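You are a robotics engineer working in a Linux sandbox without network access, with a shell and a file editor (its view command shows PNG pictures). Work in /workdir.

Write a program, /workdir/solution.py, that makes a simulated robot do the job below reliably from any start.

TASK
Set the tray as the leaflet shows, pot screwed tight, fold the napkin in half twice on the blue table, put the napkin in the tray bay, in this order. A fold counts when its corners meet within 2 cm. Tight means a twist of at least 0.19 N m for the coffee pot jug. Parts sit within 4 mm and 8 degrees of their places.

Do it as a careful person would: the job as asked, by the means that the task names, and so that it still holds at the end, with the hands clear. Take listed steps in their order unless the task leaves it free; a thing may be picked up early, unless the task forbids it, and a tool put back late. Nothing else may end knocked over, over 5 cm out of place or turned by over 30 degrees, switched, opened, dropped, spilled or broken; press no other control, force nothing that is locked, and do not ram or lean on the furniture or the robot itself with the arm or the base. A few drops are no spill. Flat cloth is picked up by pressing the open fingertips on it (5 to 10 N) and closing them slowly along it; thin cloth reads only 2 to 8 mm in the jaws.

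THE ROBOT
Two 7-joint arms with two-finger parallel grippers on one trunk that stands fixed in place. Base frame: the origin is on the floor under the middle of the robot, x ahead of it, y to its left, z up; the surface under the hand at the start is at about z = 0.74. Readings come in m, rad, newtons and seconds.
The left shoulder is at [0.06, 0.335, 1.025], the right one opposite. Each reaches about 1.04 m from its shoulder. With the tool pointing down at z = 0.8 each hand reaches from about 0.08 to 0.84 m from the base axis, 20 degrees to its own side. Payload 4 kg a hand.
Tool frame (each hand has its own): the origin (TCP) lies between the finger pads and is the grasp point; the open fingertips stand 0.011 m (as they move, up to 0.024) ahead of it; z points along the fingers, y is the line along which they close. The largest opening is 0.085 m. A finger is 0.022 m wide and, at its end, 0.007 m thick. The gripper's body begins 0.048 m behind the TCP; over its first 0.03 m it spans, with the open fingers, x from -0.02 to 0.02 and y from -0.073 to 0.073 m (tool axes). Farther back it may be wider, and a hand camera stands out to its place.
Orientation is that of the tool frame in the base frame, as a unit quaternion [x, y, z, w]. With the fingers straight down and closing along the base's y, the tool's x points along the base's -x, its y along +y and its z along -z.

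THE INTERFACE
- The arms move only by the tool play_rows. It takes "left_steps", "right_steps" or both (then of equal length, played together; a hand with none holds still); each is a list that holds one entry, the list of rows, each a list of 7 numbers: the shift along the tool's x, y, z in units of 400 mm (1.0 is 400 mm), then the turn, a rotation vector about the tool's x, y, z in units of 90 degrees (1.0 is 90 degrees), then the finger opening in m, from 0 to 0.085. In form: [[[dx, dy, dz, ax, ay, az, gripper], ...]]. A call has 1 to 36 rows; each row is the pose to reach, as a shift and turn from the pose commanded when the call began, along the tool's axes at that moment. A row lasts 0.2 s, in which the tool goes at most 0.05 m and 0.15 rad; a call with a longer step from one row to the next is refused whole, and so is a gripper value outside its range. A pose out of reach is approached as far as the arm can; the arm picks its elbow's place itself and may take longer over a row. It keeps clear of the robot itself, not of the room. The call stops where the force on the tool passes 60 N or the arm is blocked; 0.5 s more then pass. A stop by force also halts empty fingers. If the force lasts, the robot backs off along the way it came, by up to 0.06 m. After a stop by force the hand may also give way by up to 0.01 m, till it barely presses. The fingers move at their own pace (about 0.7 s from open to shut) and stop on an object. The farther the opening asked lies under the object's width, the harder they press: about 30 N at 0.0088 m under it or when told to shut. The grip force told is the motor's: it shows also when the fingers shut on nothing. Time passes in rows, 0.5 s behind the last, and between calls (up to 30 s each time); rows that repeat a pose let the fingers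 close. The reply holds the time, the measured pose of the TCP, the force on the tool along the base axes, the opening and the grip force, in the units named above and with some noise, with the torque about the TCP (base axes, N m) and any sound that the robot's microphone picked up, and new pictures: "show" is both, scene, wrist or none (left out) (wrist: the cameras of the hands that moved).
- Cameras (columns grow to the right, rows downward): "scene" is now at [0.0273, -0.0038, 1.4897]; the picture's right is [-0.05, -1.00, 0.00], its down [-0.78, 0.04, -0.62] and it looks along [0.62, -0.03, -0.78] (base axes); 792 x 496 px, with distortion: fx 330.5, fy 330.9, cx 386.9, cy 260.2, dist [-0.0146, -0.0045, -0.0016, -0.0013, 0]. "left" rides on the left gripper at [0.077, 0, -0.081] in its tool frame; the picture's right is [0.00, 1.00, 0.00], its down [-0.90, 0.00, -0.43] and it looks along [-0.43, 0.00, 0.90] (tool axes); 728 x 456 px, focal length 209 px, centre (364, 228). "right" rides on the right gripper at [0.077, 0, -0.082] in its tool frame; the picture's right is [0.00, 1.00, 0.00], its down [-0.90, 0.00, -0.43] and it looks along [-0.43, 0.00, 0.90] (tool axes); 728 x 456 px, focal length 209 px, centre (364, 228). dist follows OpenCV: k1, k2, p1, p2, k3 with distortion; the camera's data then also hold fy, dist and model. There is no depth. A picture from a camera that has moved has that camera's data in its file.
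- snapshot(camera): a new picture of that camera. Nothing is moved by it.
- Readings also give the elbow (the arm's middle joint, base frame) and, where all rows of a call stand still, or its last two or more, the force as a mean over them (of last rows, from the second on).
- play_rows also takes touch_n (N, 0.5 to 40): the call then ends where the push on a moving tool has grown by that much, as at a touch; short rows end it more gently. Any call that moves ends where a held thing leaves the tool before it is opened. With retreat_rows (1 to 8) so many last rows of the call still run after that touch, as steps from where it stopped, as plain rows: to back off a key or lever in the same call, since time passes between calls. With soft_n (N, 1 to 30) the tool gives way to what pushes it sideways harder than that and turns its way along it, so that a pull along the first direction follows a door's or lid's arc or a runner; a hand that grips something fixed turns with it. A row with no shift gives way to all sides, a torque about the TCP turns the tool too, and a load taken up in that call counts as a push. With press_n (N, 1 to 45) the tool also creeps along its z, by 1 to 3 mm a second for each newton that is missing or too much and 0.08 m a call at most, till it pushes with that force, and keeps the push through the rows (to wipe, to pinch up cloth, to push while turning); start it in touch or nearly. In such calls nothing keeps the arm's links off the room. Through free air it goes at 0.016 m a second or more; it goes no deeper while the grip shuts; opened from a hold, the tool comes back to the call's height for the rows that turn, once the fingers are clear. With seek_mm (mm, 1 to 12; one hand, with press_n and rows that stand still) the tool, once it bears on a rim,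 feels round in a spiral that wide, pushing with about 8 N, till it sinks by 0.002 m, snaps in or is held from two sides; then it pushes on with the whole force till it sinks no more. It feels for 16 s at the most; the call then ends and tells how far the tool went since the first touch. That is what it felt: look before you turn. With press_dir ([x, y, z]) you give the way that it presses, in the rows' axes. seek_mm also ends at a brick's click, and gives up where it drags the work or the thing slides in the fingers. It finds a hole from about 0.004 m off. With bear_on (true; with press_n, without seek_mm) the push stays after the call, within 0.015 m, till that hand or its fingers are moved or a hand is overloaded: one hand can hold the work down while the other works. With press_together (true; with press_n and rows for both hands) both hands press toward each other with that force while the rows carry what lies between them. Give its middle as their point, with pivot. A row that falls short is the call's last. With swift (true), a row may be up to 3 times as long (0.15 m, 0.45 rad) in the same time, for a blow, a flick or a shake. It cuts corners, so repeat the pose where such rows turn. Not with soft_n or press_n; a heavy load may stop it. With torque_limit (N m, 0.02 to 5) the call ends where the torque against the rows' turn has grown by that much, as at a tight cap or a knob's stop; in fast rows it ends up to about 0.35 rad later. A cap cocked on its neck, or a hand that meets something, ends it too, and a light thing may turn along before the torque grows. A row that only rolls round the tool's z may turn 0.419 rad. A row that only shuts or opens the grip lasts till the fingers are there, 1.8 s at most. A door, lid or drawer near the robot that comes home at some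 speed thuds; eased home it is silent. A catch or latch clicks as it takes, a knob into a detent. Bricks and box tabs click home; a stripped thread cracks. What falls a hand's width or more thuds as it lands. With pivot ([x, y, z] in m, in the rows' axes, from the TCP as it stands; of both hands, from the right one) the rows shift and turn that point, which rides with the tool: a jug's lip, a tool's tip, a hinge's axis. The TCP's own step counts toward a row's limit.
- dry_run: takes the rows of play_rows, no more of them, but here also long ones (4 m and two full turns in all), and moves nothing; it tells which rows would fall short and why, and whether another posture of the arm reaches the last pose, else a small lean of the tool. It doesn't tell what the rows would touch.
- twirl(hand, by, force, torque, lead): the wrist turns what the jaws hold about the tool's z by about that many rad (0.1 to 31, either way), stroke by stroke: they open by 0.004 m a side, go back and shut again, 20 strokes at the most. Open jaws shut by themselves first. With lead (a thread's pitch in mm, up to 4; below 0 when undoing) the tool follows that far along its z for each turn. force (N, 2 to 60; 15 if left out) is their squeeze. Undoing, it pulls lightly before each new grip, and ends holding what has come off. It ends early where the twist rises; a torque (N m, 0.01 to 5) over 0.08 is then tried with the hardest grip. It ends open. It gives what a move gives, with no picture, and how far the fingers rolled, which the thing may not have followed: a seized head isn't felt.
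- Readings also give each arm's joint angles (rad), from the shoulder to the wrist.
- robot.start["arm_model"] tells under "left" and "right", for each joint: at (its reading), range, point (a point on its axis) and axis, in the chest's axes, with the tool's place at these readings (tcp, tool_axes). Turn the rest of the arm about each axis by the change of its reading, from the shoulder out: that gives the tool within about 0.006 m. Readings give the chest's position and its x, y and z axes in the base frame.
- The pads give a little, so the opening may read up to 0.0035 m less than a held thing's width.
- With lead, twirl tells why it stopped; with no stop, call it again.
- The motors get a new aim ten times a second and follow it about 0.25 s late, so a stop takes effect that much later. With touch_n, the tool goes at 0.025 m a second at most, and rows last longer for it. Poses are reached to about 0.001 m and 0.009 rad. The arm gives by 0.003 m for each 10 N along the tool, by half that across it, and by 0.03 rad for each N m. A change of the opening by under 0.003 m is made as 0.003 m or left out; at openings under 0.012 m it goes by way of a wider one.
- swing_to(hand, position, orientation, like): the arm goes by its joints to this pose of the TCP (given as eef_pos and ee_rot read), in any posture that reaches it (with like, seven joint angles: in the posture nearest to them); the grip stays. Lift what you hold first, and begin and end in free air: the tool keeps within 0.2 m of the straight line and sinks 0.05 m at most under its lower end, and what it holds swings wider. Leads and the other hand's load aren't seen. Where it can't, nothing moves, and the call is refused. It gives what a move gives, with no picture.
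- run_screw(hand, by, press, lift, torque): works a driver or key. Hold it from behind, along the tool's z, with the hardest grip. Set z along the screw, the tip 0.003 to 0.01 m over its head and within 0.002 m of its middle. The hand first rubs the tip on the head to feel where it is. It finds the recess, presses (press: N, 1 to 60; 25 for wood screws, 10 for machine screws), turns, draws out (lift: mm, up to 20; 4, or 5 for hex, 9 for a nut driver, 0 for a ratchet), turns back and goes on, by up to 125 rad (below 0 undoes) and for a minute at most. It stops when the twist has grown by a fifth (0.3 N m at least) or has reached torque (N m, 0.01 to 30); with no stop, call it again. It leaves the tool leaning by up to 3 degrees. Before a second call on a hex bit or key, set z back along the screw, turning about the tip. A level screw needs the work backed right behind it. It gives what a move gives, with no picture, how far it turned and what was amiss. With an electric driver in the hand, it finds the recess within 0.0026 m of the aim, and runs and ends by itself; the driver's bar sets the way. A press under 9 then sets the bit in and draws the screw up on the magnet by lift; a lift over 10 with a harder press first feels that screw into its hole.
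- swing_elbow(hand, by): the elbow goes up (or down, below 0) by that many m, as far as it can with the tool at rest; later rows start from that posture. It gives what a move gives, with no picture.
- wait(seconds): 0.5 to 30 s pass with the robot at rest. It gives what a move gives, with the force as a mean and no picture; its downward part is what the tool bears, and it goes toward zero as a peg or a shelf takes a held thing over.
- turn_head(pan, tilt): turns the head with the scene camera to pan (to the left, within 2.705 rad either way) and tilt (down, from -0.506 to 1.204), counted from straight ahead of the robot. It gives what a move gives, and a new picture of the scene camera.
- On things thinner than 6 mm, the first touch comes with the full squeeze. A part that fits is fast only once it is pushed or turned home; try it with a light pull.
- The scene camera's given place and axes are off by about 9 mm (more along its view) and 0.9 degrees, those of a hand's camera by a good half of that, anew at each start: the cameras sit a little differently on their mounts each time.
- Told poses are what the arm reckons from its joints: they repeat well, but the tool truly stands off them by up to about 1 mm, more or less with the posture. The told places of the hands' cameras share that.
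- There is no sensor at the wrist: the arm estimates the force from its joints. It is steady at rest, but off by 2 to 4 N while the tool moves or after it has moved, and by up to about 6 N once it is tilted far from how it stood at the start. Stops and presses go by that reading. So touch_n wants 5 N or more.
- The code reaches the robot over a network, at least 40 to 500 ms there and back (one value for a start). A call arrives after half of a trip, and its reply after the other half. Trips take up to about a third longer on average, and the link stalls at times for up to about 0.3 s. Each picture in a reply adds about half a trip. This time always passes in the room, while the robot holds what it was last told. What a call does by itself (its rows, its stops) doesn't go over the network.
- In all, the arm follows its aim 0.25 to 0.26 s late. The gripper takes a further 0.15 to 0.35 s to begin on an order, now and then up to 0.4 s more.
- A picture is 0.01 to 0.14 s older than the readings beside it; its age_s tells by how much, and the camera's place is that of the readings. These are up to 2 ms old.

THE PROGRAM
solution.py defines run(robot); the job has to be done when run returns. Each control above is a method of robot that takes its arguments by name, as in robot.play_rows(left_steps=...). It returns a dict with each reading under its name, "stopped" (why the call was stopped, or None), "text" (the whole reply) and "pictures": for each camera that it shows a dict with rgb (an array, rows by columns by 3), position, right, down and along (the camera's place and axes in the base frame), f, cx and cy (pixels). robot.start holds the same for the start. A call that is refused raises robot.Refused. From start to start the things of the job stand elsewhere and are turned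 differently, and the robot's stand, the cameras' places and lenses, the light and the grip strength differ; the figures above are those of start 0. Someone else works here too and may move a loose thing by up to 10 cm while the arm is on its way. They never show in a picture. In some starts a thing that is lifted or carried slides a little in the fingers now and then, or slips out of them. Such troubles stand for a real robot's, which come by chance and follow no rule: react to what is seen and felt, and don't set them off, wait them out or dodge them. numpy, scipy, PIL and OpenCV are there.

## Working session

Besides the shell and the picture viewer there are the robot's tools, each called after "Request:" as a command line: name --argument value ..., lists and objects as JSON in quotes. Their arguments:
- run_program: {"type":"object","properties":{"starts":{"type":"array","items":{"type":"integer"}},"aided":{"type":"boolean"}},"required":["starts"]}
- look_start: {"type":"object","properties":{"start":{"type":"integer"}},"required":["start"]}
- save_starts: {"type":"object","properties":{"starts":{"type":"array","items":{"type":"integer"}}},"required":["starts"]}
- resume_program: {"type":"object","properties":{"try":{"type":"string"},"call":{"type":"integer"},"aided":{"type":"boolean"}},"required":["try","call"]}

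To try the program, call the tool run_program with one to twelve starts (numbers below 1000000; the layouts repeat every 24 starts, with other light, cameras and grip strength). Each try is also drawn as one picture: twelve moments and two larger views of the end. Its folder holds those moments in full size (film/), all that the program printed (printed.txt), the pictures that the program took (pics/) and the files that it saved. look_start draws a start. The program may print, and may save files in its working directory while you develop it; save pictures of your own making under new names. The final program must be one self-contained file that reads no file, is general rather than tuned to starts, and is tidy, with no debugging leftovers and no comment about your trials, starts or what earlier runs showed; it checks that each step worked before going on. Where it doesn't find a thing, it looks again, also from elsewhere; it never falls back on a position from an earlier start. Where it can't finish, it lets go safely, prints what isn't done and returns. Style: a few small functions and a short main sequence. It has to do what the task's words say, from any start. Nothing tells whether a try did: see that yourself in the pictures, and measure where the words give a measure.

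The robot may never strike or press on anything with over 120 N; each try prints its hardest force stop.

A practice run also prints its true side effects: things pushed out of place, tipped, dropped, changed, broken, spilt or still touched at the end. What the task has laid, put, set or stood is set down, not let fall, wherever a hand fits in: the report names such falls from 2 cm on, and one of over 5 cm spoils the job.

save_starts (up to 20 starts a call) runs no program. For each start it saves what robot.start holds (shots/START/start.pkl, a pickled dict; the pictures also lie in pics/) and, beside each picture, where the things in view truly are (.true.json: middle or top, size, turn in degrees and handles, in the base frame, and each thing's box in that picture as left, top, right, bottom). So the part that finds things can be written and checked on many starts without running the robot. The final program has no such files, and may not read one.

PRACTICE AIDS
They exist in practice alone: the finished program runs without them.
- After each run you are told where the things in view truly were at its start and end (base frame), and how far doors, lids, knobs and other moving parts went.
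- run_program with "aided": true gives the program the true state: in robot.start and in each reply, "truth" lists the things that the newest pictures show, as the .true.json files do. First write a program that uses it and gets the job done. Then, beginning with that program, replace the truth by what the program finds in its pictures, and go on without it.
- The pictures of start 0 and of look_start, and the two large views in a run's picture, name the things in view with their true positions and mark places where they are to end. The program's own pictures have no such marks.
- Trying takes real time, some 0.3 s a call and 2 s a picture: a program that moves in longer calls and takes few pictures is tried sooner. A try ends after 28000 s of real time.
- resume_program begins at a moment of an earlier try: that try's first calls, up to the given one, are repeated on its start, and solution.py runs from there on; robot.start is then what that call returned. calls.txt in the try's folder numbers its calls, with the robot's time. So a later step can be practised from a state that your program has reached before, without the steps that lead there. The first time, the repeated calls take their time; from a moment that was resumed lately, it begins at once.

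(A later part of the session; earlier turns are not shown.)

Request:
run_program --starts '[1227,1219,1205,1234,1203,1210,1229,1251,1253,1243,1258,1275]' --aided true

```text
start 1227: the program ran to its end; ended at 147 s after 57 calls; force stops 0; side effects: none; picture: runs/069_start1227/film.png
truly, at the start (base frame, m): coffee pot boiler middle [0.829, -0.126, 0.772], turned -115.0 degrees; coffee funnel middle [0.52, -0.388, 0.779], turned -96.0 degrees; filter gasket middle [0.512, -0.458, 0.762], turned -96.0 degrees; coffee pot lid middle [0.722, -0.093, 0.757], turned -93.0 degrees; demitasse middle [0.642, -0.683, 0.762], turned 11.0 degrees; demitasse middle [0.537, -0.553, 0.762], turned 161.0 degrees; blue sugar bowl middle [0.548, -0.074, 0.758], turned -85.0 degrees; sugar bowl lid middle [0.624, -0.128, 0.755], turned -107.0 degrees; coffee pot jug middle [0.529, -0.2, 0.775], turned 96.0 degrees; napkin middle [0.678, 0.186, 0.74], its own corners [[0.57, 0.38, 0.741], [0.487, 0.089, 0.741], [0.778, 0.0, 0.741], [0.86, 0.291, 0.742]], 100% lying open; blue table top [0.815, -0.15, 0.74], turned -90.0 degrees; tray bay top [0.72, -0.482, 0.745], turned -90.0 degrees; funnel rest middle [0.516, -0.423, 0.759], turned -96.0 degrees; coffee tray middle [0.72, -0.4, 0.75], turned -90.0 degrees
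truly, at the end (base frame, m): coffee pot boiler middle [0.829, -0.126, 0.772], turned -115.0 degrees; coffee funnel middle [0.52, -0.388, 0.779], turned -96.0 degrees; filter gasket middle [0.512, -0.458, 0.762], turned -96.0 degrees; coffee pot lid middle [0.722, -0.093, 0.757], turned -93.0 degrees; demitasse middle [0.642, -0.683, 0.762], turned 11.0 degrees; demitasse middle [0.537, -0.553, 0.762], turned 161.0 degrees; blue sugar bowl middle [0.548, -0.074, 0.758], turned -85.0 degrees; sugar bowl lid middle [0.624, -0.128, 0.755], turned -107.0 degrees; coffee pot jug middle [0.529, -0.2, 0.775], turned 96.0 degrees; napkin middle [0.72, -0.492, 0.75], its own corners [[0.642, -0.575, 0.75], [0.645, -0.552, 0.748], [0.653, -0.549, 0.747], [0.647, -0.564, 0.752]], 28% lying open; blue table top [0.815, -0.15, 0.74], turned -90.0 degrees; tray bay top [0.72, -0.482, 0.745], turned -90.0 degrees; coffee tray middle [0.72, -0.4, 0.75], turned -90.0 degrees; funnel rest middle [0.516, -0.423, 0.759], turned -96.0 degrees; coffee tray leaflet middle [0.999, -0.43, 0.873], turned -102.0 degrees

start 1219: the program ran to its end; ended at 146 s after 57 calls; force stops 0; side effects: none; picture: runs/069_start1219/film.png
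truly, at the start (base frame, m): coffee pot boiler middle [0.836, -0.073, 0.772], turned -102.0 degrees; coffee funnel middle [0.496, -0.315, 0.779], turned -97.0 degrees; filter gasket middle [0.487, -0.384, 0.762], turned -97.0 degrees; coffee pot lid middle [0.714, -0.078, 0.757], turned -68.0 degrees; demitasse middle [0.477, -0.476, 0.762], turned 150.0 degrees; demitasse middle [0.616, -0.626, 0.762], turned 51.0 degrees; blue sugar bowl middle [0.471, -0.034, 0.758], turned -80.0 degrees; sugar bowl lid middle [0.579, -0.07, 0.755], turned -172.0 degrees; coffee pot jug middle [0.487, -0.141, 0.775], turned 89.0 degrees; napkin middle [0.606, 0.219, 0.74], its own corners [[0.447, 0.374, 0.741], [0.452, 0.071, 0.741], [0.755, 0.07, 0.741], [0.751, 0.372, 0.742]], 100% lying open; blue table top [0.765, -0.1, 0.74], turned -90.0 degrees; tray bay top [0.67, -0.432, 0.745], turned -90.0 degrees; funnel rest middle [0.491, -0.35, 0.759], turned -97.0 degrees; coffee tray middle [0.67, -0.35, 0.75], turned -90.0 degrees
truly, at the end (base frame, m): coffee pot boiler middle [0.836, -0.073, 0.772], turned -102.0 degrees; coffee funnel middle [0.496, -0.315, 0.779], turned -97.0 degrees; filter gasket middle [0.487, -0.384, 0.762], turned -97.0 degrees; coffee pot lid middle [0.714, -0.078, 0.757], turned -68.0 degrees; demitasse middle [0.477, -0.476, 0.762], turned 150.0 degrees; demitasse middle [0.616, -0.626, 0.762], turned 51.0 degrees; blue sugar bowl middle [0.471, -0.034, 0.758], turned -80.0 degrees; sugar bowl lid middle [0.579, -0.07, 0.755], turned -172.0 degrees; coffee pot jug middle [0.487, -0.141, 0.775], turned 89.0 degrees; napkin middle [0.664, -0.446, 0.751], its own corners [[0.59, -0.507, 0.749], [0.589, -0.511, 0.747], [0.603, -0.511, 0.747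], [0.595, -0.51, 0.753]], 26% lying open; blue table top [0.765, -0.1, 0.74], turned -90.0 degrees; tray bay top [0.67, -0.432, 0.745], turned -90.0 degrees; coffee tray middle [0.67, -0.35, 0.75], turned -90.0 degrees; funnel rest middle [0.491, -0.35, 0.759], turned -97.0 degrees

start 1205: the program ran to its end; ended at 144 s after 57 calls; force stops 0; side effects: none; picture: runs/069_start1205/film.png
truly, at the start (base frame, m): coffee pot boiler middle [0.7, -0.075, 0.772], turned -90.0 degrees; coffee funnel middle [0.425, -0.244, 0.779], turned -86.0 degrees; filter gasket middle [0.43, -0.314, 0.762], turned -86.0 degrees; coffee pot lid middle [0.603, -0.097, 0.757], turned -91.0 degrees; demitasse middle [0.455, -0.478, 0.762], turned -108.0 degrees; demitasse middle [0.472, -0.63, 0.762], turned 56.0 degrees; blue sugar bowl middle [0.847, -0.047, 0.758], turned 162.0 degrees; sugar bowl lid middle [0.548, -0.012, 0.755], turned -84.0 degrees; coffee pot jug middle [0.41, -0.106, 0.775], turned 100.0 degrees; napkin middle [0.571, 0.205, 0.74], its own corners [[0.374, 0.306, 0.741], [0.467, 0.019, 0.741], [0.758, 0.107, 0.741], [0.664, 0.394, 0.742]], 100% lying open; blue table top [0.715, -0.1, 0.74], turned -90.0 degrees; tray bay top [0.62, -0.432, 0.745], turned -90.0 degrees; coffee tray middle [0.62, -0.35, 0.75], turned -90.0 degrees; funnel rest middle [0.427, -0.279, 0.759], turned -86.0 degrees; coffee tray leaflet middle [0.889, -0.34, 0.873], turned -96.0 degrees
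truly, at the end (base frame, m): coffee pot boiler middle [0.7, -0.075, 0.772], turned -90.0 degrees; coffee funnel middle [0.425, -0.244, 0.779], turned -86.0 degrees; filter gasket middle [0.43, -0.314, 0.762], turned -86.0 degrees; coffee pot lid middle [0.603, -0.097, 0.757], turned -91.0 degrees; demitasse middle [0.455, -0.478, 0.762], turned -108.0 degrees; demitasse middle [0.472, -0.63, 0.762], turned 56.0 degrees; blue sugar bowl middle [0.847, -0.047, 0.758], turned 162.0 degrees; sugar bowl lid middle [0.548, -0.012, 0.755], turned -84.0 degrees; coffee pot jug middle [0.41, -0.106, 0.775], turned 100.0 degrees; napkin middle [0.617, -0.446, 0.751], its own corners [[0.54, -0.501, 0.748], [0.548, -0.517, 0.748], [0.554, -0.515, 0.747], [0.551, -0.509, 0.751]], 26% lying open; blue table top [0.715, -0.1, 0.74], turned -90.0 degrees; tray bay top [0.62, -0.432, 0.745], turned -90.0 degrees; coffee tray middle [0.62, -0.35, 0.75], turned -90.0 degrees; funnel rest middle [0.427, -0.279, 0.759], turned -86.0 degrees; coffee tray leaflet middle [0.889, -0.34, 0.873], turned -96.0 degrees

start 1234: the program ran to its end; ended at 145 s after 57 calls; force stops 0; side effects: none; picture: runs/069_start1234/film.png
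truly, at the start (base frame, m): coffee pot boiler middle [0.891, -0.11, 0.772], turned -92.0 degrees; coffee funnel middle [0.482, -0.268, 0.779], turned -85.0 degrees; filter gasket middle [0.488, -0.338, 0.762], turned -85.0 degrees; coffee pot lid middle [0.698, -0.054, 0.757], turned -78.0 degrees; demitasse middle [0.488, -0.432, 0.762], turned -109.0 degrees; demitasse middle [0.472, -0.583, 0.762], turned 137.0 degrees; blue sugar bowl middle [0.481, -0.033, 0.758], turned -105.0 degrees; sugar bowl lid middle [0.615, -0.082, 0.755], turned -90.0 degrees; coffee pot jug middle [0.473, -0.139, 0.775], turned -22.0 degrees; napkin middle [0.696, 0.169, 0.74], its own corners [[0.542, 0.329, 0.741], [0.537, 0.027, 0.741], [0.84, 0.015, 0.741], [0.846, 0.317, 0.742]], 100% lying open; blue table top [0.765, -0.1, 0.74], turned -90.0 degrees; tray bay top [0.67, -0.432, 0.745], turned -90.0 degrees; coffee tray middle [0.67, -0.35, 0.75], turned -90.0 degrees; funnel rest middle [0.485, -0.303, 0.759], turned -85.0 degrees; coffee tray leaflet middle [0.912, -0.403, 0.873], turned -88.0 degrees
truly, at the end (base frame, m): coffee pot boiler middle [0.891, -0.11, 0.772], turned -92.0 degrees; coffee funnel middle [0.482, -0.268, 0.779], turned -85.0 degrees; filter gasket middle [0.488, -0.338, 0.762], turned -85.0 degrees; coffee pot lid middle [0.698, -0.054, 0.757], turned -78.0 degrees; demitasse middle [0.488, -0.432, 0.762], turned -109.0 degrees; demitasse middle [0.472, -0.583, 0.762], turned 137.0 degrees; blue sugar bowl middle [0.481, -0.033, 0.758], turned -105.0 degrees; sugar bowl lid middle [0.615, -0.082, 0.755], turned -90.0 degrees; coffee pot jug middle [0.473, -0.139, 0.775], turned -22.0 degrees; napkin middle [0.668, -0.451, 0.75], its own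 corners [[0.589, -0.511, 0.748], [0.592, -0.512, 0.748], [0.598, -0.509, 0.747], [0.601, -0.515, 0.752]], 26% lying open; blue table top [0.765, -0.1, 0.74], turned -90.0 degrees; tray bay top [0.67, -0.432, 0.745], turned -90.0 degrees; coffee tray middle [0.67, -0.35, 0.75], turned -90.0 degrees; funnel rest middle [0.485, -0.303, 0.759], turned -85.0 degrees; coffee tray leaflet middle [0.912, -0.403, 0.873], turned -88.0 degrees

start 1203: the program ran to its end; ended at 149 s after 57 calls; force stops 0; side effects: none; picture: runs/069_start1203/film.png
truly, at the start (base frame, m): coffee pot boiler middle [0.829, -0.126, 0.772], turned -115.0 degrees; coffee funnel middle [0.52, -0.388, 0.779], turned -96.0 degrees; filter gasket middle [0.512, -0.458, 0.762], turned -96.0 degrees; coffee pot lid middle [0.722, -0.093, 0.757], turned -93.0 degrees; demitasse middle [0.642, -0.683, 0.762], turned 11.0 degrees; demitasse middle [0.537, -0.553, 0.762], turned 161.0 degrees; blue sugar bowl middle [0.548, -0.074, 0.758], turned -85.0 degrees; sugar bowl lid middle [0.624, -0.128, 0.755], turned -107.0 degrees; coffee pot jug middle [0.529, -0.2, 0.775], turned 96.0 degrees; napkin middle [0.678, 0.186, 0.74], its own corners [[0.57, 0.38, 0.741], [0.487, 0.089, 0.741], [0.778, 0.0, 0.741], [0.86, 0.291, 0.742]], 100% lying open; blue table top [0.815, -0.15, 0.74], turned -90.0 degrees; tray bay top [0.72, -0.482, 0.745], turned -90.0 degrees; funnel rest middle [0.516, -0.423, 0.759], turned -96.0 degrees; coffee tray middle [0.72, -0.4, 0.75], turned -90.0 degrees
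truly, at the end (base frame, m): coffee pot boiler middle [0.829, -0.126, 0.772], turned -115.0 degrees; coffee funnel middle [0.52, -0.388, 0.779], turned -96.0 degrees; filter gasket middle [0.512, -0.458, 0.762], turned -96.0 degrees; coffee pot lid middle [0.722, -0.093, 0.757], turned -93.0 degrees; demitasse middle [0.642, -0.683, 0.762], turned 11.0 degrees; demitasse middle [0.537, -0.553, 0.762], turned 161.0 degrees; blue sugar bowl middle [0.548, -0.074, 0.758], turned -85.0 degrees; sugar bowl lid middle [0.624, -0.128, 0.755], turned -107.0 degrees; coffee pot jug middle [0.529, -0.2, 0.775], turned 96.0 degrees; napkin middle [0.72, -0.504, 0.754], its own corners [[0.641, -0.565, 0.753], [0.646, -0.566, 0.748], [0.652, -0.564, 0.747], [0.652, -0.567, 0.757]], 24% lying open; blue table top [0.815, -0.15, 0.74], turned -90.0 degrees; tray bay top [0.72, -0.482, 0.745], turned -90.0 degrees; coffee tray middle [0.72, -0.4, 0.75], turned -90.0 degrees; funnel rest middle [0.516, -0.423, 0.759], turned -96.0 degrees; coffee tray leaflet middle [0.999, -0.43, 0.873], turned -102.0 degrees

start 1210: the program ran to its end; ended at 155 s after 57 calls; force stops 0; side effects: none; picture: runs/069_start1210/film.png
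truly, at the start (base frame, m): coffee pot boiler middle [0.891, -0.11, 0.772], turned -92.0 degrees; coffee funnel middle [0.482, -0.268, 0.779], turned -85.0 degrees; filter gasket middle [0.488, -0.338, 0.762], turned -85.0 degrees; coffee pot lid middle [0.698, -0.054, 0.757], turned -78.0 degrees; demitasse middle [0.488, -0.432, 0.762], turned -109.0 degrees; demitasse middle [0.472, -0.583, 0.762], turned 137.0 degrees; blue sugar bowl middle [0.481, -0.033, 0.758], turned -105.0 degrees; sugar bowl lid middle [0.615, -0.082, 0.755], turned -90.0 degrees; coffee pot jug middle [0.473, -0.139, 0.775], turned -22.0 degrees; napkin middle [0.696, 0.169, 0.74], its own corners [[0.542, 0.329, 0.741], [0.537, 0.027, 0.741], [0.84, 0.015, 0.741], [0.846, 0.317, 0.742]], 100% lying open; blue table top [0.765, -0.1, 0.74], turned -90.0 degrees; tray bay top [0.67, -0.432, 0.745], turned -90.0 degrees; funnel rest middle [0.485, -0.303, 0.759], turned -85.0 degrees; coffee tray middle [0.67, -0.35, 0.75], turned -90.0 degrees
truly, at the end (base frame, m): coffee pot boiler middle [0.891, -0.11, 0.772], turned -92.0 degrees; coffee funnel middle [0.482, -0.268, 0.779], turned -85.0 degrees; filter gasket middle [0.488, -0.338, 0.762], turned -85.0 degrees; coffee pot lid middle [0.698, -0.054, 0.757], turned -78.0 degrees; demitasse middle [0.488, -0.432, 0.762], turned -109.0 degrees; demitasse middle [0.472, -0.583, 0.762], turned 137.0 degrees; blue sugar bowl middle [0.481, -0.033, 0.758], turned -105.0 degrees; sugar bowl lid middle [0.615, -0.082, 0.755], turned -90.0 degrees; coffee pot jug middle [0.473, -0.139, 0.775], turned -22.0 degrees; napkin middle [0.663, -0.437, 0.753], its own corners [[0.596, -0.522, 0.748], [0.598, -0.513, 0.747], [0.603, -0.507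, 0.747], [0.6, -0.509, 0.752]], 25% lying open; blue table top [0.765, -0.1, 0.74], turned -90.0 degrees; tray bay top [0.67, -0.432, 0.745], turned -90.0 degrees; coffee tray middle [0.67, -0.35, 0.75], turned -90.0 degrees; funnel rest middle [0.485, -0.303, 0.759], turned -85.0 degrees; coffee tray leaflet middle [0.912, -0.403, 0.873], turned -88.0 degrees

start 1229: the program ran to its end; ended at 152 s after 57 calls; force stops 0; side effects: none; picture: runs/069_start1229/film.png
truly, at the start (base frame, m): coffee pot boiler middle [0.7, -0.075, 0.772], turned -90.0 degrees; coffee funnel middle [0.425, -0.244, 0.779], turned -86.0 degrees; filter gasket middle [0.43, -0.314, 0.762], turned -86.0 degrees; coffee pot lid middle [0.603, -0.097, 0.757], turned -91.0 degrees; demitasse middle [0.455, -0.478, 0.762], turned -108.0 degrees; demitasse middle [0.472, -0.629, 0.762], turned 56.0 degrees; blue sugar bowl middle [0.847, -0.047, 0.758], turned 162.0 degrees; sugar bowl lid middle [0.548, -0.012, 0.755], turned -84.0 degrees; coffee pot jug middle [0.41, -0.106, 0.775], turned 100.0 degrees; napkin middle [0.571, 0.205, 0.74], its own corners [[0.374, 0.306, 0.741], [0.467, 0.019, 0.741], [0.758, 0.108, 0.741], [0.664, 0.395, 0.742]], 100% lying open; blue table top [0.715, -0.1, 0.74], turned -90.0 degrees; tray bay top [0.62, -0.432, 0.745], turned -90.0 degrees; coffee tray middle [0.62, -0.35, 0.75], turned -90.0 degrees; funnel rest middle [0.427, -0.279, 0.759], turned -86.0 degrees; coffee tray leaflet middle [0.889, -0.34, 0.873], turned -96.0 degrees
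truly, at the end (base frame, m): coffee pot boiler middle [0.7, -0.075, 0.772], turned -90.0 degrees; coffee funnel middle [0.425, -0.244, 0.779], turned -86.0 degrees; filter gasket middle [0.43, -0.314, 0.762], turned -86.0 degrees; coffee pot lid middle [0.603, -0.097, 0.757], turned -91.0 degrees; demitasse middle [0.455, -0.478, 0.762], turned -108.0 degrees; demitasse middle [0.472, -0.629, 0.762], turned 56.0 degrees; blue sugar bowl middle [0.847, -0.047, 0.758], turned 162.0 degrees; sugar bowl lid middle [0.548, -0.012, 0.755], turned -84.0 degrees; coffee pot jug middle [0.41, -0.106, 0.775], turned 100.0 degrees; napkin middle [0.618, -0.451, 0.75], its own corners [[0.548, -0.511, 0.748], [0.54, -0.508, 0.748], [0.545, -0.508, 0.747], [0.555, -0.526, 0.749]], 26% lying open; blue table top [0.715, -0.1, 0.74], turned -90.0 degrees; tray bay top [0.62, -0.432, 0.745], turned -90.0 degrees; coffee tray middle [0.62, -0.35, 0.75], turned -90.0 degrees; funnel rest middle [0.427, -0.279, 0.759], turned -86.0 degrees; coffee tray leaflet middle [0.889, -0.34, 0.873], turned -96.0 degrees

start 1251: the program ran to its end; ended at 156 s after 57 calls; force stops 0; side effects: none; picture: runs/069_start1251/film.png
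truly, at the start (base frame, m): coffee pot boiler middle [0.829, -0.126, 0.772], turned -115.0 degrees; coffee funnel middle [0.52, -0.388, 0.779], turned -96.0 degrees; filter gasket middle [0.512, -0.458, 0.762], turned -96.0 degrees; coffee pot lid middle [0.722, -0.093, 0.757], turned -93.0 degrees; demitasse middle [0.642, -0.683, 0.762], turned 11.0 degrees; demitasse middle [0.537, -0.553, 0.762], turned 161.0 degrees; blue sugar bowl middle [0.548, -0.074, 0.758], turned -85.0 degrees; sugar bowl lid middle [0.624, -0.128, 0.755], turned -107.0 degrees; coffee pot jug middle [0.529, -0.2, 0.775], turned 96.0 degrees; napkin middle [0.678, 0.186, 0.74], its own corners [[0.57, 0.38, 0.741], [0.487, 0.089, 0.741], [0.778, 0.0, 0.741], [0.86, 0.291, 0.742]], 100% lying open; blue table top [0.815, -0.15, 0.74], turned -90.0 degrees; tray bay top [0.72, -0.482, 0.745], turned -90.0 degrees; funnel rest middle [0.516, -0.423, 0.759], turned -96.0 degrees; coffee tray middle [0.72, -0.4, 0.75], turned -90.0 degrees
truly, at the end (base frame, m): coffee pot boiler middle [0.829, -0.126, 0.772], turned -115.0 degrees; coffee funnel middle [0.52, -0.388, 0.779], turned -96.0 degrees; filter gasket middle [0.512, -0.458, 0.762], turned -96.0 degrees; coffee pot lid middle [0.722, -0.093, 0.757], turned -93.0 degrees; demitasse middle [0.642, -0.683, 0.762], turned 11.0 degrees; demitasse middle [0.537, -0.553, 0.762], turned 161.0 degrees; blue sugar bowl middle [0.548, -0.074, 0.758], turned -85.0 degrees; sugar bowl lid middle [0.624, -0.128, 0.755], turned -107.0 degrees; coffee pot jug middle [0.529, -0.2, 0.775], turned 96.0 degrees; napkin middle [0.718, -0.502, 0.751], its own corners [[0.641, -0.565, 0.75], [0.643, -0.565, 0.748], [0.65, -0.561, 0.747], [0.65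, -0.564, 0.755]], 25% lying open; blue table top [0.815, -0.15, 0.74], turned -90.0 degrees; tray bay top [0.72, -0.482, 0.745], turned -90.0 degrees; coffee tray middle [0.72, -0.4, 0.75], turned -90.0 degrees; funnel rest middle [0.516, -0.423, 0.759], turned -96.0 degrees; coffee tray leaflet middle [0.999, -0.43, 0.873], turned -102.0 degrees

start 1253: the program ran to its end; ended at 152 s after 57 calls; force stops 0; side effects: none; picture: runs/069_start1253/film.png
truly, at the start (base frame, m): coffee pot boiler middle [0.7, -0.075, 0.772], turned -90.0 degrees; coffee funnel middle [0.425, -0.244, 0.779], turned -86.0 degrees; filter gasket middle [0.43, -0.314, 0.762], turned -86.0 degrees; coffee pot lid middle [0.603, -0.097, 0.757], turned -91.0 degrees; demitasse middle [0.455, -0.478, 0.762], turned -108.0 degrees; demitasse middle [0.472, -0.63, 0.762], turned 56.0 degrees; blue sugar bowl middle [0.847, -0.047, 0.758], turned 162.0 degrees; sugar bowl lid middle [0.548, -0.012, 0.755], turned -84.0 degrees; coffee pot jug middle [0.41, -0.106, 0.775], turned 100.0 degrees; napkin middle [0.571, 0.205, 0.74], its own corners [[0.374, 0.306, 0.741], [0.467, 0.019, 0.741], [0.758, 0.107, 0.741], [0.664, 0.394, 0.742]], 100% lying open; blue table top [0.715, -0.1, 0.74], turned -90.0 degrees; tray bay top [0.62, -0.432, 0.745], turned -90.0 degrees; coffee tray middle [0.62, -0.35, 0.75], turned -90.0 degrees; funnel rest middle [0.427, -0.279, 0.759], turned -86.0 degrees; coffee tray leaflet middle [0.889, -0.34, 0.873], turned -96.0 degrees
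truly, at the end (base frame, m): coffee pot boiler middle [0.7, -0.075, 0.772], turned -90.0 degrees; coffee funnel middle [0.425, -0.244, 0.779], turned -86.0 degrees; filter gasket middle [0.43, -0.314, 0.762], turned -86.0 degrees; coffee pot lid middle [0.603, -0.097, 0.757], turned -91.0 degrees; demitasse middle [0.455, -0.478, 0.762], turned -108.0 degrees; demitasse middle [0.472, -0.63, 0.762], turned 56.0 degrees; blue sugar bowl middle [0.847, -0.047, 0.758], turned 162.0 degrees; sugar bowl lid middle [0.548, -0.012, 0.755], turned -84.0 degrees; coffee pot jug middle [0.41, -0.106, 0.775], turned 100.0 degrees; napkin middle [0.62, -0.447, 0.756], its own corners [[0.547, -0.524, 0.748], [0.542, -0.515, 0.747], [0.548, -0.512, 0.747], [0.555, -0.51, 0.756]], 24% lying open; blue table top [0.715, -0.1, 0.74], turned -90.0 degrees; tray bay top [0.62, -0.432, 0.745], turned -90.0 degrees; coffee tray middle [0.62, -0.35, 0.75], turned -90.0 degrees; funnel rest middle [0.427, -0.279, 0.759], turned -86.0 degrees; coffee tray leaflet middle [0.889, -0.34, 0.873], turned -96.0 degrees

start 1243: the program ran to its end; ended at 150 s after 57 calls; force stops 0; side effects: none; picture: runs/069_start1243/film.png
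truly, at the start (base frame, m): coffee pot boiler middle [0.836, -0.073, 0.772], turned -102.0 degrees; coffee funnel middle [0.496, -0.315, 0.779], turned -97.0 degrees; filter gasket middle [0.487, -0.384, 0.762], turned -97.0 degrees; coffee pot lid middle [0.714, -0.078, 0.757], turned -68.0 degrees; demitasse middle [0.477, -0.476, 0.762], turned 150.0 degrees; demitasse middle [0.616, -0.626, 0.762], turned 51.0 degrees; blue sugar bowl middle [0.471, -0.034, 0.758], turned -80.0 degrees; sugar bowl lid middle [0.579, -0.07, 0.755], turned -172.0 degrees; coffee pot jug middle [0.487, -0.141, 0.775], turned 89.0 degrees; napkin middle [0.606, 0.219, 0.74], its own corners [[0.447, 0.374, 0.741], [0.452, 0.071, 0.741], [0.755, 0.07, 0.741], [0.751, 0.372, 0.742]], 100% lying open; blue table top [0.765, -0.1, 0.74], turned -90.0 degrees; tray bay top [0.67, -0.432, 0.745], turned -90.0 degrees; funnel rest middle [0.491, -0.35, 0.759], turned -97.0 degrees; coffee tray middle [0.67, -0.35, 0.75], turned -90.0 degrees
truly, at the end (base frame, m): coffee pot boiler middle [0.836, -0.073, 0.772], turned -102.0 degrees; coffee funnel middle [0.496, -0.315, 0.779], turned -97.0 degrees; filter gasket middle [0.487, -0.384, 0.762], turned -97.0 degrees; coffee pot lid middle [0.714, -0.078, 0.757], turned -68.0 degrees; demitasse middle [0.477, -0.476, 0.762], turned 150.0 degrees; demitasse middle [0.616, -0.626, 0.762], turned 51.0 degrees; blue sugar bowl middle [0.471, -0.034, 0.758], turned -80.0 degrees; sugar bowl lid middle [0.579, -0.07, 0.755], turned -172.0 degrees; coffee pot jug middle [0.487, -0.141, 0.775], turned 89.0 degrees; napkin middle [0.671, -0.444, 0.753], its own corners [[0.59, -0.525, 0.747], [0.592, -0.496, 0.747], [0.6, -0.497, 0.747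], [0.59, -0.502, 0.75]], 25% lying open; blue table top [0.765, -0.1, 0.74], turned -90.0 degrees; tray bay top [0.67, -0.432, 0.745], turned -90.0 degrees; coffee tray middle [0.67, -0.35, 0.75], turned -90.0 degrees; funnel rest middle [0.491, -0.35, 0.759], turned -97.0 degrees

start 1258: the program ran to its end; ended at 139 s after 57 calls; force stops 0; side effects: none; picture: runs/069_start1258/film.png
truly, at the start (base frame, m): coffee pot boiler middle [0.891, -0.11, 0.772], turned -92.0 degrees; coffee funnel middle [0.482, -0.268, 0.779], turned -85.0 degrees; filter gasket middle [0.488, -0.338, 0.762], turned -85.0 degrees; coffee pot lid middle [0.698, -0.054, 0.757], turned -78.0 degrees; demitasse middle [0.488, -0.432, 0.762], turned -109.0 degrees; demitasse middle [0.472, -0.583, 0.762], turned 137.0 degrees; blue sugar bowl middle [0.481, -0.033, 0.758], turned -105.0 degrees; sugar bowl lid middle [0.615, -0.082, 0.755], turned -90.0 degrees; coffee pot jug middle [0.473, -0.139, 0.775], turned -22.0 degrees; napkin middle [0.696, 0.169, 0.74], its own corners [[0.542, 0.329, 0.741], [0.537, 0.027, 0.741], [0.84, 0.015, 0.741], [0.846, 0.317, 0.742]], 100% lying open; blue table top [0.765, -0.1, 0.74], turned -90.0 degrees; tray bay top [0.67, -0.432, 0.745], turned -90.0 degrees; funnel rest middle [0.485, -0.303, 0.759], turned -85.0 degrees; coffee tray middle [0.67, -0.35, 0.75], turned -90.0 degrees; coffee tray leaflet middle [0.912, -0.403, 0.873], turned -88.0 degrees
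truly, at the end (base frame, m): coffee pot boiler middle [0.891, -0.11, 0.772], turned -92.0 degrees; coffee funnel middle [0.482, -0.268, 0.779], turned -85.0 degrees; filter gasket middle [0.488, -0.338, 0.762], turned -85.0 degrees; coffee pot lid middle [0.698, -0.054, 0.757], turned -78.0 degrees; demitasse middle [0.488, -0.432, 0.762], turned -109.0 degrees; demitasse middle [0.472, -0.583, 0.762], turned 137.0 degrees; blue sugar bowl middle [0.481, -0.033, 0.758], turned -105.0 degrees; sugar bowl lid middle [0.615, -0.082, 0.755], turned -90.0 degrees; coffee pot jug middle [0.473, -0.139, 0.775], turned -22.0 degrees; napkin middle [0.67, -0.451, 0.75], its own corners [[0.593, -0.511, 0.748], [0.595, -0.514, 0.748], [0.6, -0.511, 0.747], [0.604, -0.516, 0.751]], 25% lying open; blue table top [0.765, -0.1, 0.74], turned -90.0 degrees; tray bay top [0.67, -0.432, 0.745], turned -90.0 degrees; coffee tray middle [0.67, -0.35, 0.75], turned -90.0 degrees; funnel rest middle [0.485, -0.303, 0.759], turned -85.0 degrees; coffee tray leaflet middle [0.912, -0.403, 0.873], turned -88.0 degrees

start 1275: the program ran to its end; ended at 156 s after 57 calls; force stops 0; side effects: none; picture: runs/069_start1275/film.png
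truly, at the start (base frame, m): coffee pot boiler middle [0.829, -0.126, 0.772], turned -115.0 degrees; coffee funnel middle [0.52, -0.388, 0.779], turned -96.0 degrees; filter gasket middle [0.512, -0.458, 0.762], turned -96.0 degrees; coffee pot lid middle [0.722, -0.093, 0.757], turned -93.0 degrees; demitasse middle [0.642, -0.683, 0.762], turned 11.0 degrees; demitasse middle [0.537, -0.553, 0.762], turned 161.0 degrees; blue sugar bowl middle [0.548, -0.074, 0.758], turned -85.0 degrees; sugar bowl lid middle [0.624, -0.128, 0.755], turned -107.0 degrees; coffee pot jug middle [0.529, -0.2, 0.775], turned 96.0 degrees; napkin middle [0.678, 0.186, 0.74], its own corners [[0.57, 0.38, 0.741], [0.487, 0.089, 0.741], [0.778, 0.0, 0.741], [0.86, 0.291, 0.742]], 100% lying open; blue table top [0.815, -0.15, 0.74], turned -90.0 degrees; tray bay top [0.72, -0.482, 0.745], turned -90.0 degrees; funnel rest middle [0.516, -0.423, 0.759], turned -96.0 degrees; coffee tray middle [0.72, -0.4, 0.75], turned -90.0 degrees
truly, at the end (base frame, m): coffee pot boiler middle [0.829, -0.126, 0.772], turned -115.0 degrees; coffee funnel middle [0.52, -0.388, 0.779], turned -96.0 degrees; filter gasket middle [0.512, -0.458, 0.762], turned -96.0 degrees; coffee pot lid middle [0.722, -0.093, 0.757], turned -93.0 degrees; demitasse middle [0.642, -0.683, 0.762], turned 11.0 degrees; demitasse middle [0.537, -0.553, 0.762], turned 161.0 degrees; blue sugar bowl middle [0.548, -0.074, 0.758], turned -85.0 degrees; sugar bowl lid middle [0.624, -0.128, 0.755], turned -107.0 degrees; coffee pot jug middle [0.529, -0.2, 0.775], turned 96.0 degrees; napkin middle [0.714, -0.502, 0.754], its own corners [[0.638, -0.563, 0.752], [0.642, -0.566, 0.748], [0.647, -0.563, 0.747],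 [0.648, -0.562, 0.759]], 24% lying open; blue table top [0.815, -0.15, 0.74], turned -90.0 degrees; tray bay top [0.72, -0.482, 0.745], turned -90.0 degrees; coffee tray middle [0.72, -0.4, 0.75], turned -90.0 degrees; funnel rest middle [0.516, -0.423, 0.759], turned -96.0 degrees; coffee tray leaflet middle [0.999, -0.43, 0.873], turned -102.0 degrees
```

```bash
cd /workdir && python dev/s6.py 069
```

```text
== {'R': [0.004, -0.001, 0.019]}
   1253 0.35 w2.4 slide [ -6   5] b141 fall [ -5 -10] S=18 x[ -3   6  12] y[  5  -1   5] z[ -8  -3  -2   5] | S=18 x[ -6  -1   7] y[ -3 -12   2]
   1210 0.40 w2.0 slide [ -1  -1] b142 fall [-10 -22] S=13 x[ -2   1   5] y[  1  -9  -1] z[ -7  -5  -5   4] | S=17 x[ -5  -7  -3] y[ -6 -15  -2]
   1219 0.40 w3.1 slide [ -2   1] b144 fall [-14 -10] S=16 x[-10  -8  -1] y[  7  13   7] z[ -6  -9  -3   2] | S=14 x[-14 -13  -8] y[  0   4   1]
   1243 0.40 w2.0 slide [ -4  -2] b136 fall [ -7 -36] S=31 x[ -3   2   9] y[  5 -25 -13] z[ -5  -5  -9   7] | S=30 x[ -8 -10 -10] y[  1 -28  -5]
   1203 0.45 w2.4 slide [ -4   3] b136 fall [-15 -12] S=14 x[ -1  -5   8] y[  3   3   0] z[ -7  -2   1   5] | S=13 x[ -6 -11   0] y[ -2  -1  -3]
   1227 0.45 w2.0 slide [ -4  -6] b137 fall [-13 -32] S=23 x[ -4  -3   3] y[  5 -13 -11] z[ -3  -2  -1  13] | S=28 x[ -8 -11  -6] y[ -3 -26 -15]
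   1251 0.45 w2.5 slide [ -5   4] b140 fall [-15 -10] S=13 x[ -3  -4   7] y[  2   3   2] z[ -6  -2   2   5] | S=10 x[ -7  -9   0] y[ -4  -4  -3]
   t-b [ 4.1 -4.9] [3.2 9.1] best shift (0, 7) table [ 13  16  16  19  21  22  24] bay [ 13  14  14  17  20  22  23]
== {'R': [0.004, -0.001, 0.014]}
   1205 0.35 w2.0 slide [  2  -7] b148 fall [ -5  -8] S=24 x[ -5 -11   2] y[  3  20   7] z[ -7  -1   1   2] | S=20 x[ -6 -14  -3] y[ -2  14   6]
   1229 0.35 w2.4 slide [ -4   3] b135 fall [ -4 -20] S=21 x[ -2   8  12] y[  5   0 -11] z[ -5   0   0   1] | S=23 x[ -5   3  10] y[  0  -3 -18]
   1234 0.40 w2.4 slide [ -3   1] b139 fall [-12 -13] S=16 x[ -3  -5   8] y[  5   8   0] z[ -6  -1   0   4] | S=13 x[ -6  -9   3] y[ -3  -2  -6]
   1258 0.40 w2.9 slide [ -2   4] b140 fall [ -9  -6] S=14 x[ -3  -4   6] y[  3  10   1] z[ -3   0   0   4] | S=12 x[ -5  -7   4] y[ -3   0  -5]
   1275 0.45 w2.4 slide [ -6   4] b141 fall [-18  -8] S=19 x[ -2  -6   6] y[  3   5   3] z[-11  -6   1   7] | S=13 x[ -5  -9   1] y[ -3   0   1]
   t-b [3.1 2.4] [4.3 6.4] best shift (-2, -1) table [ 14  16  19  21  24] bay [ 12  12  13  21  23]
```

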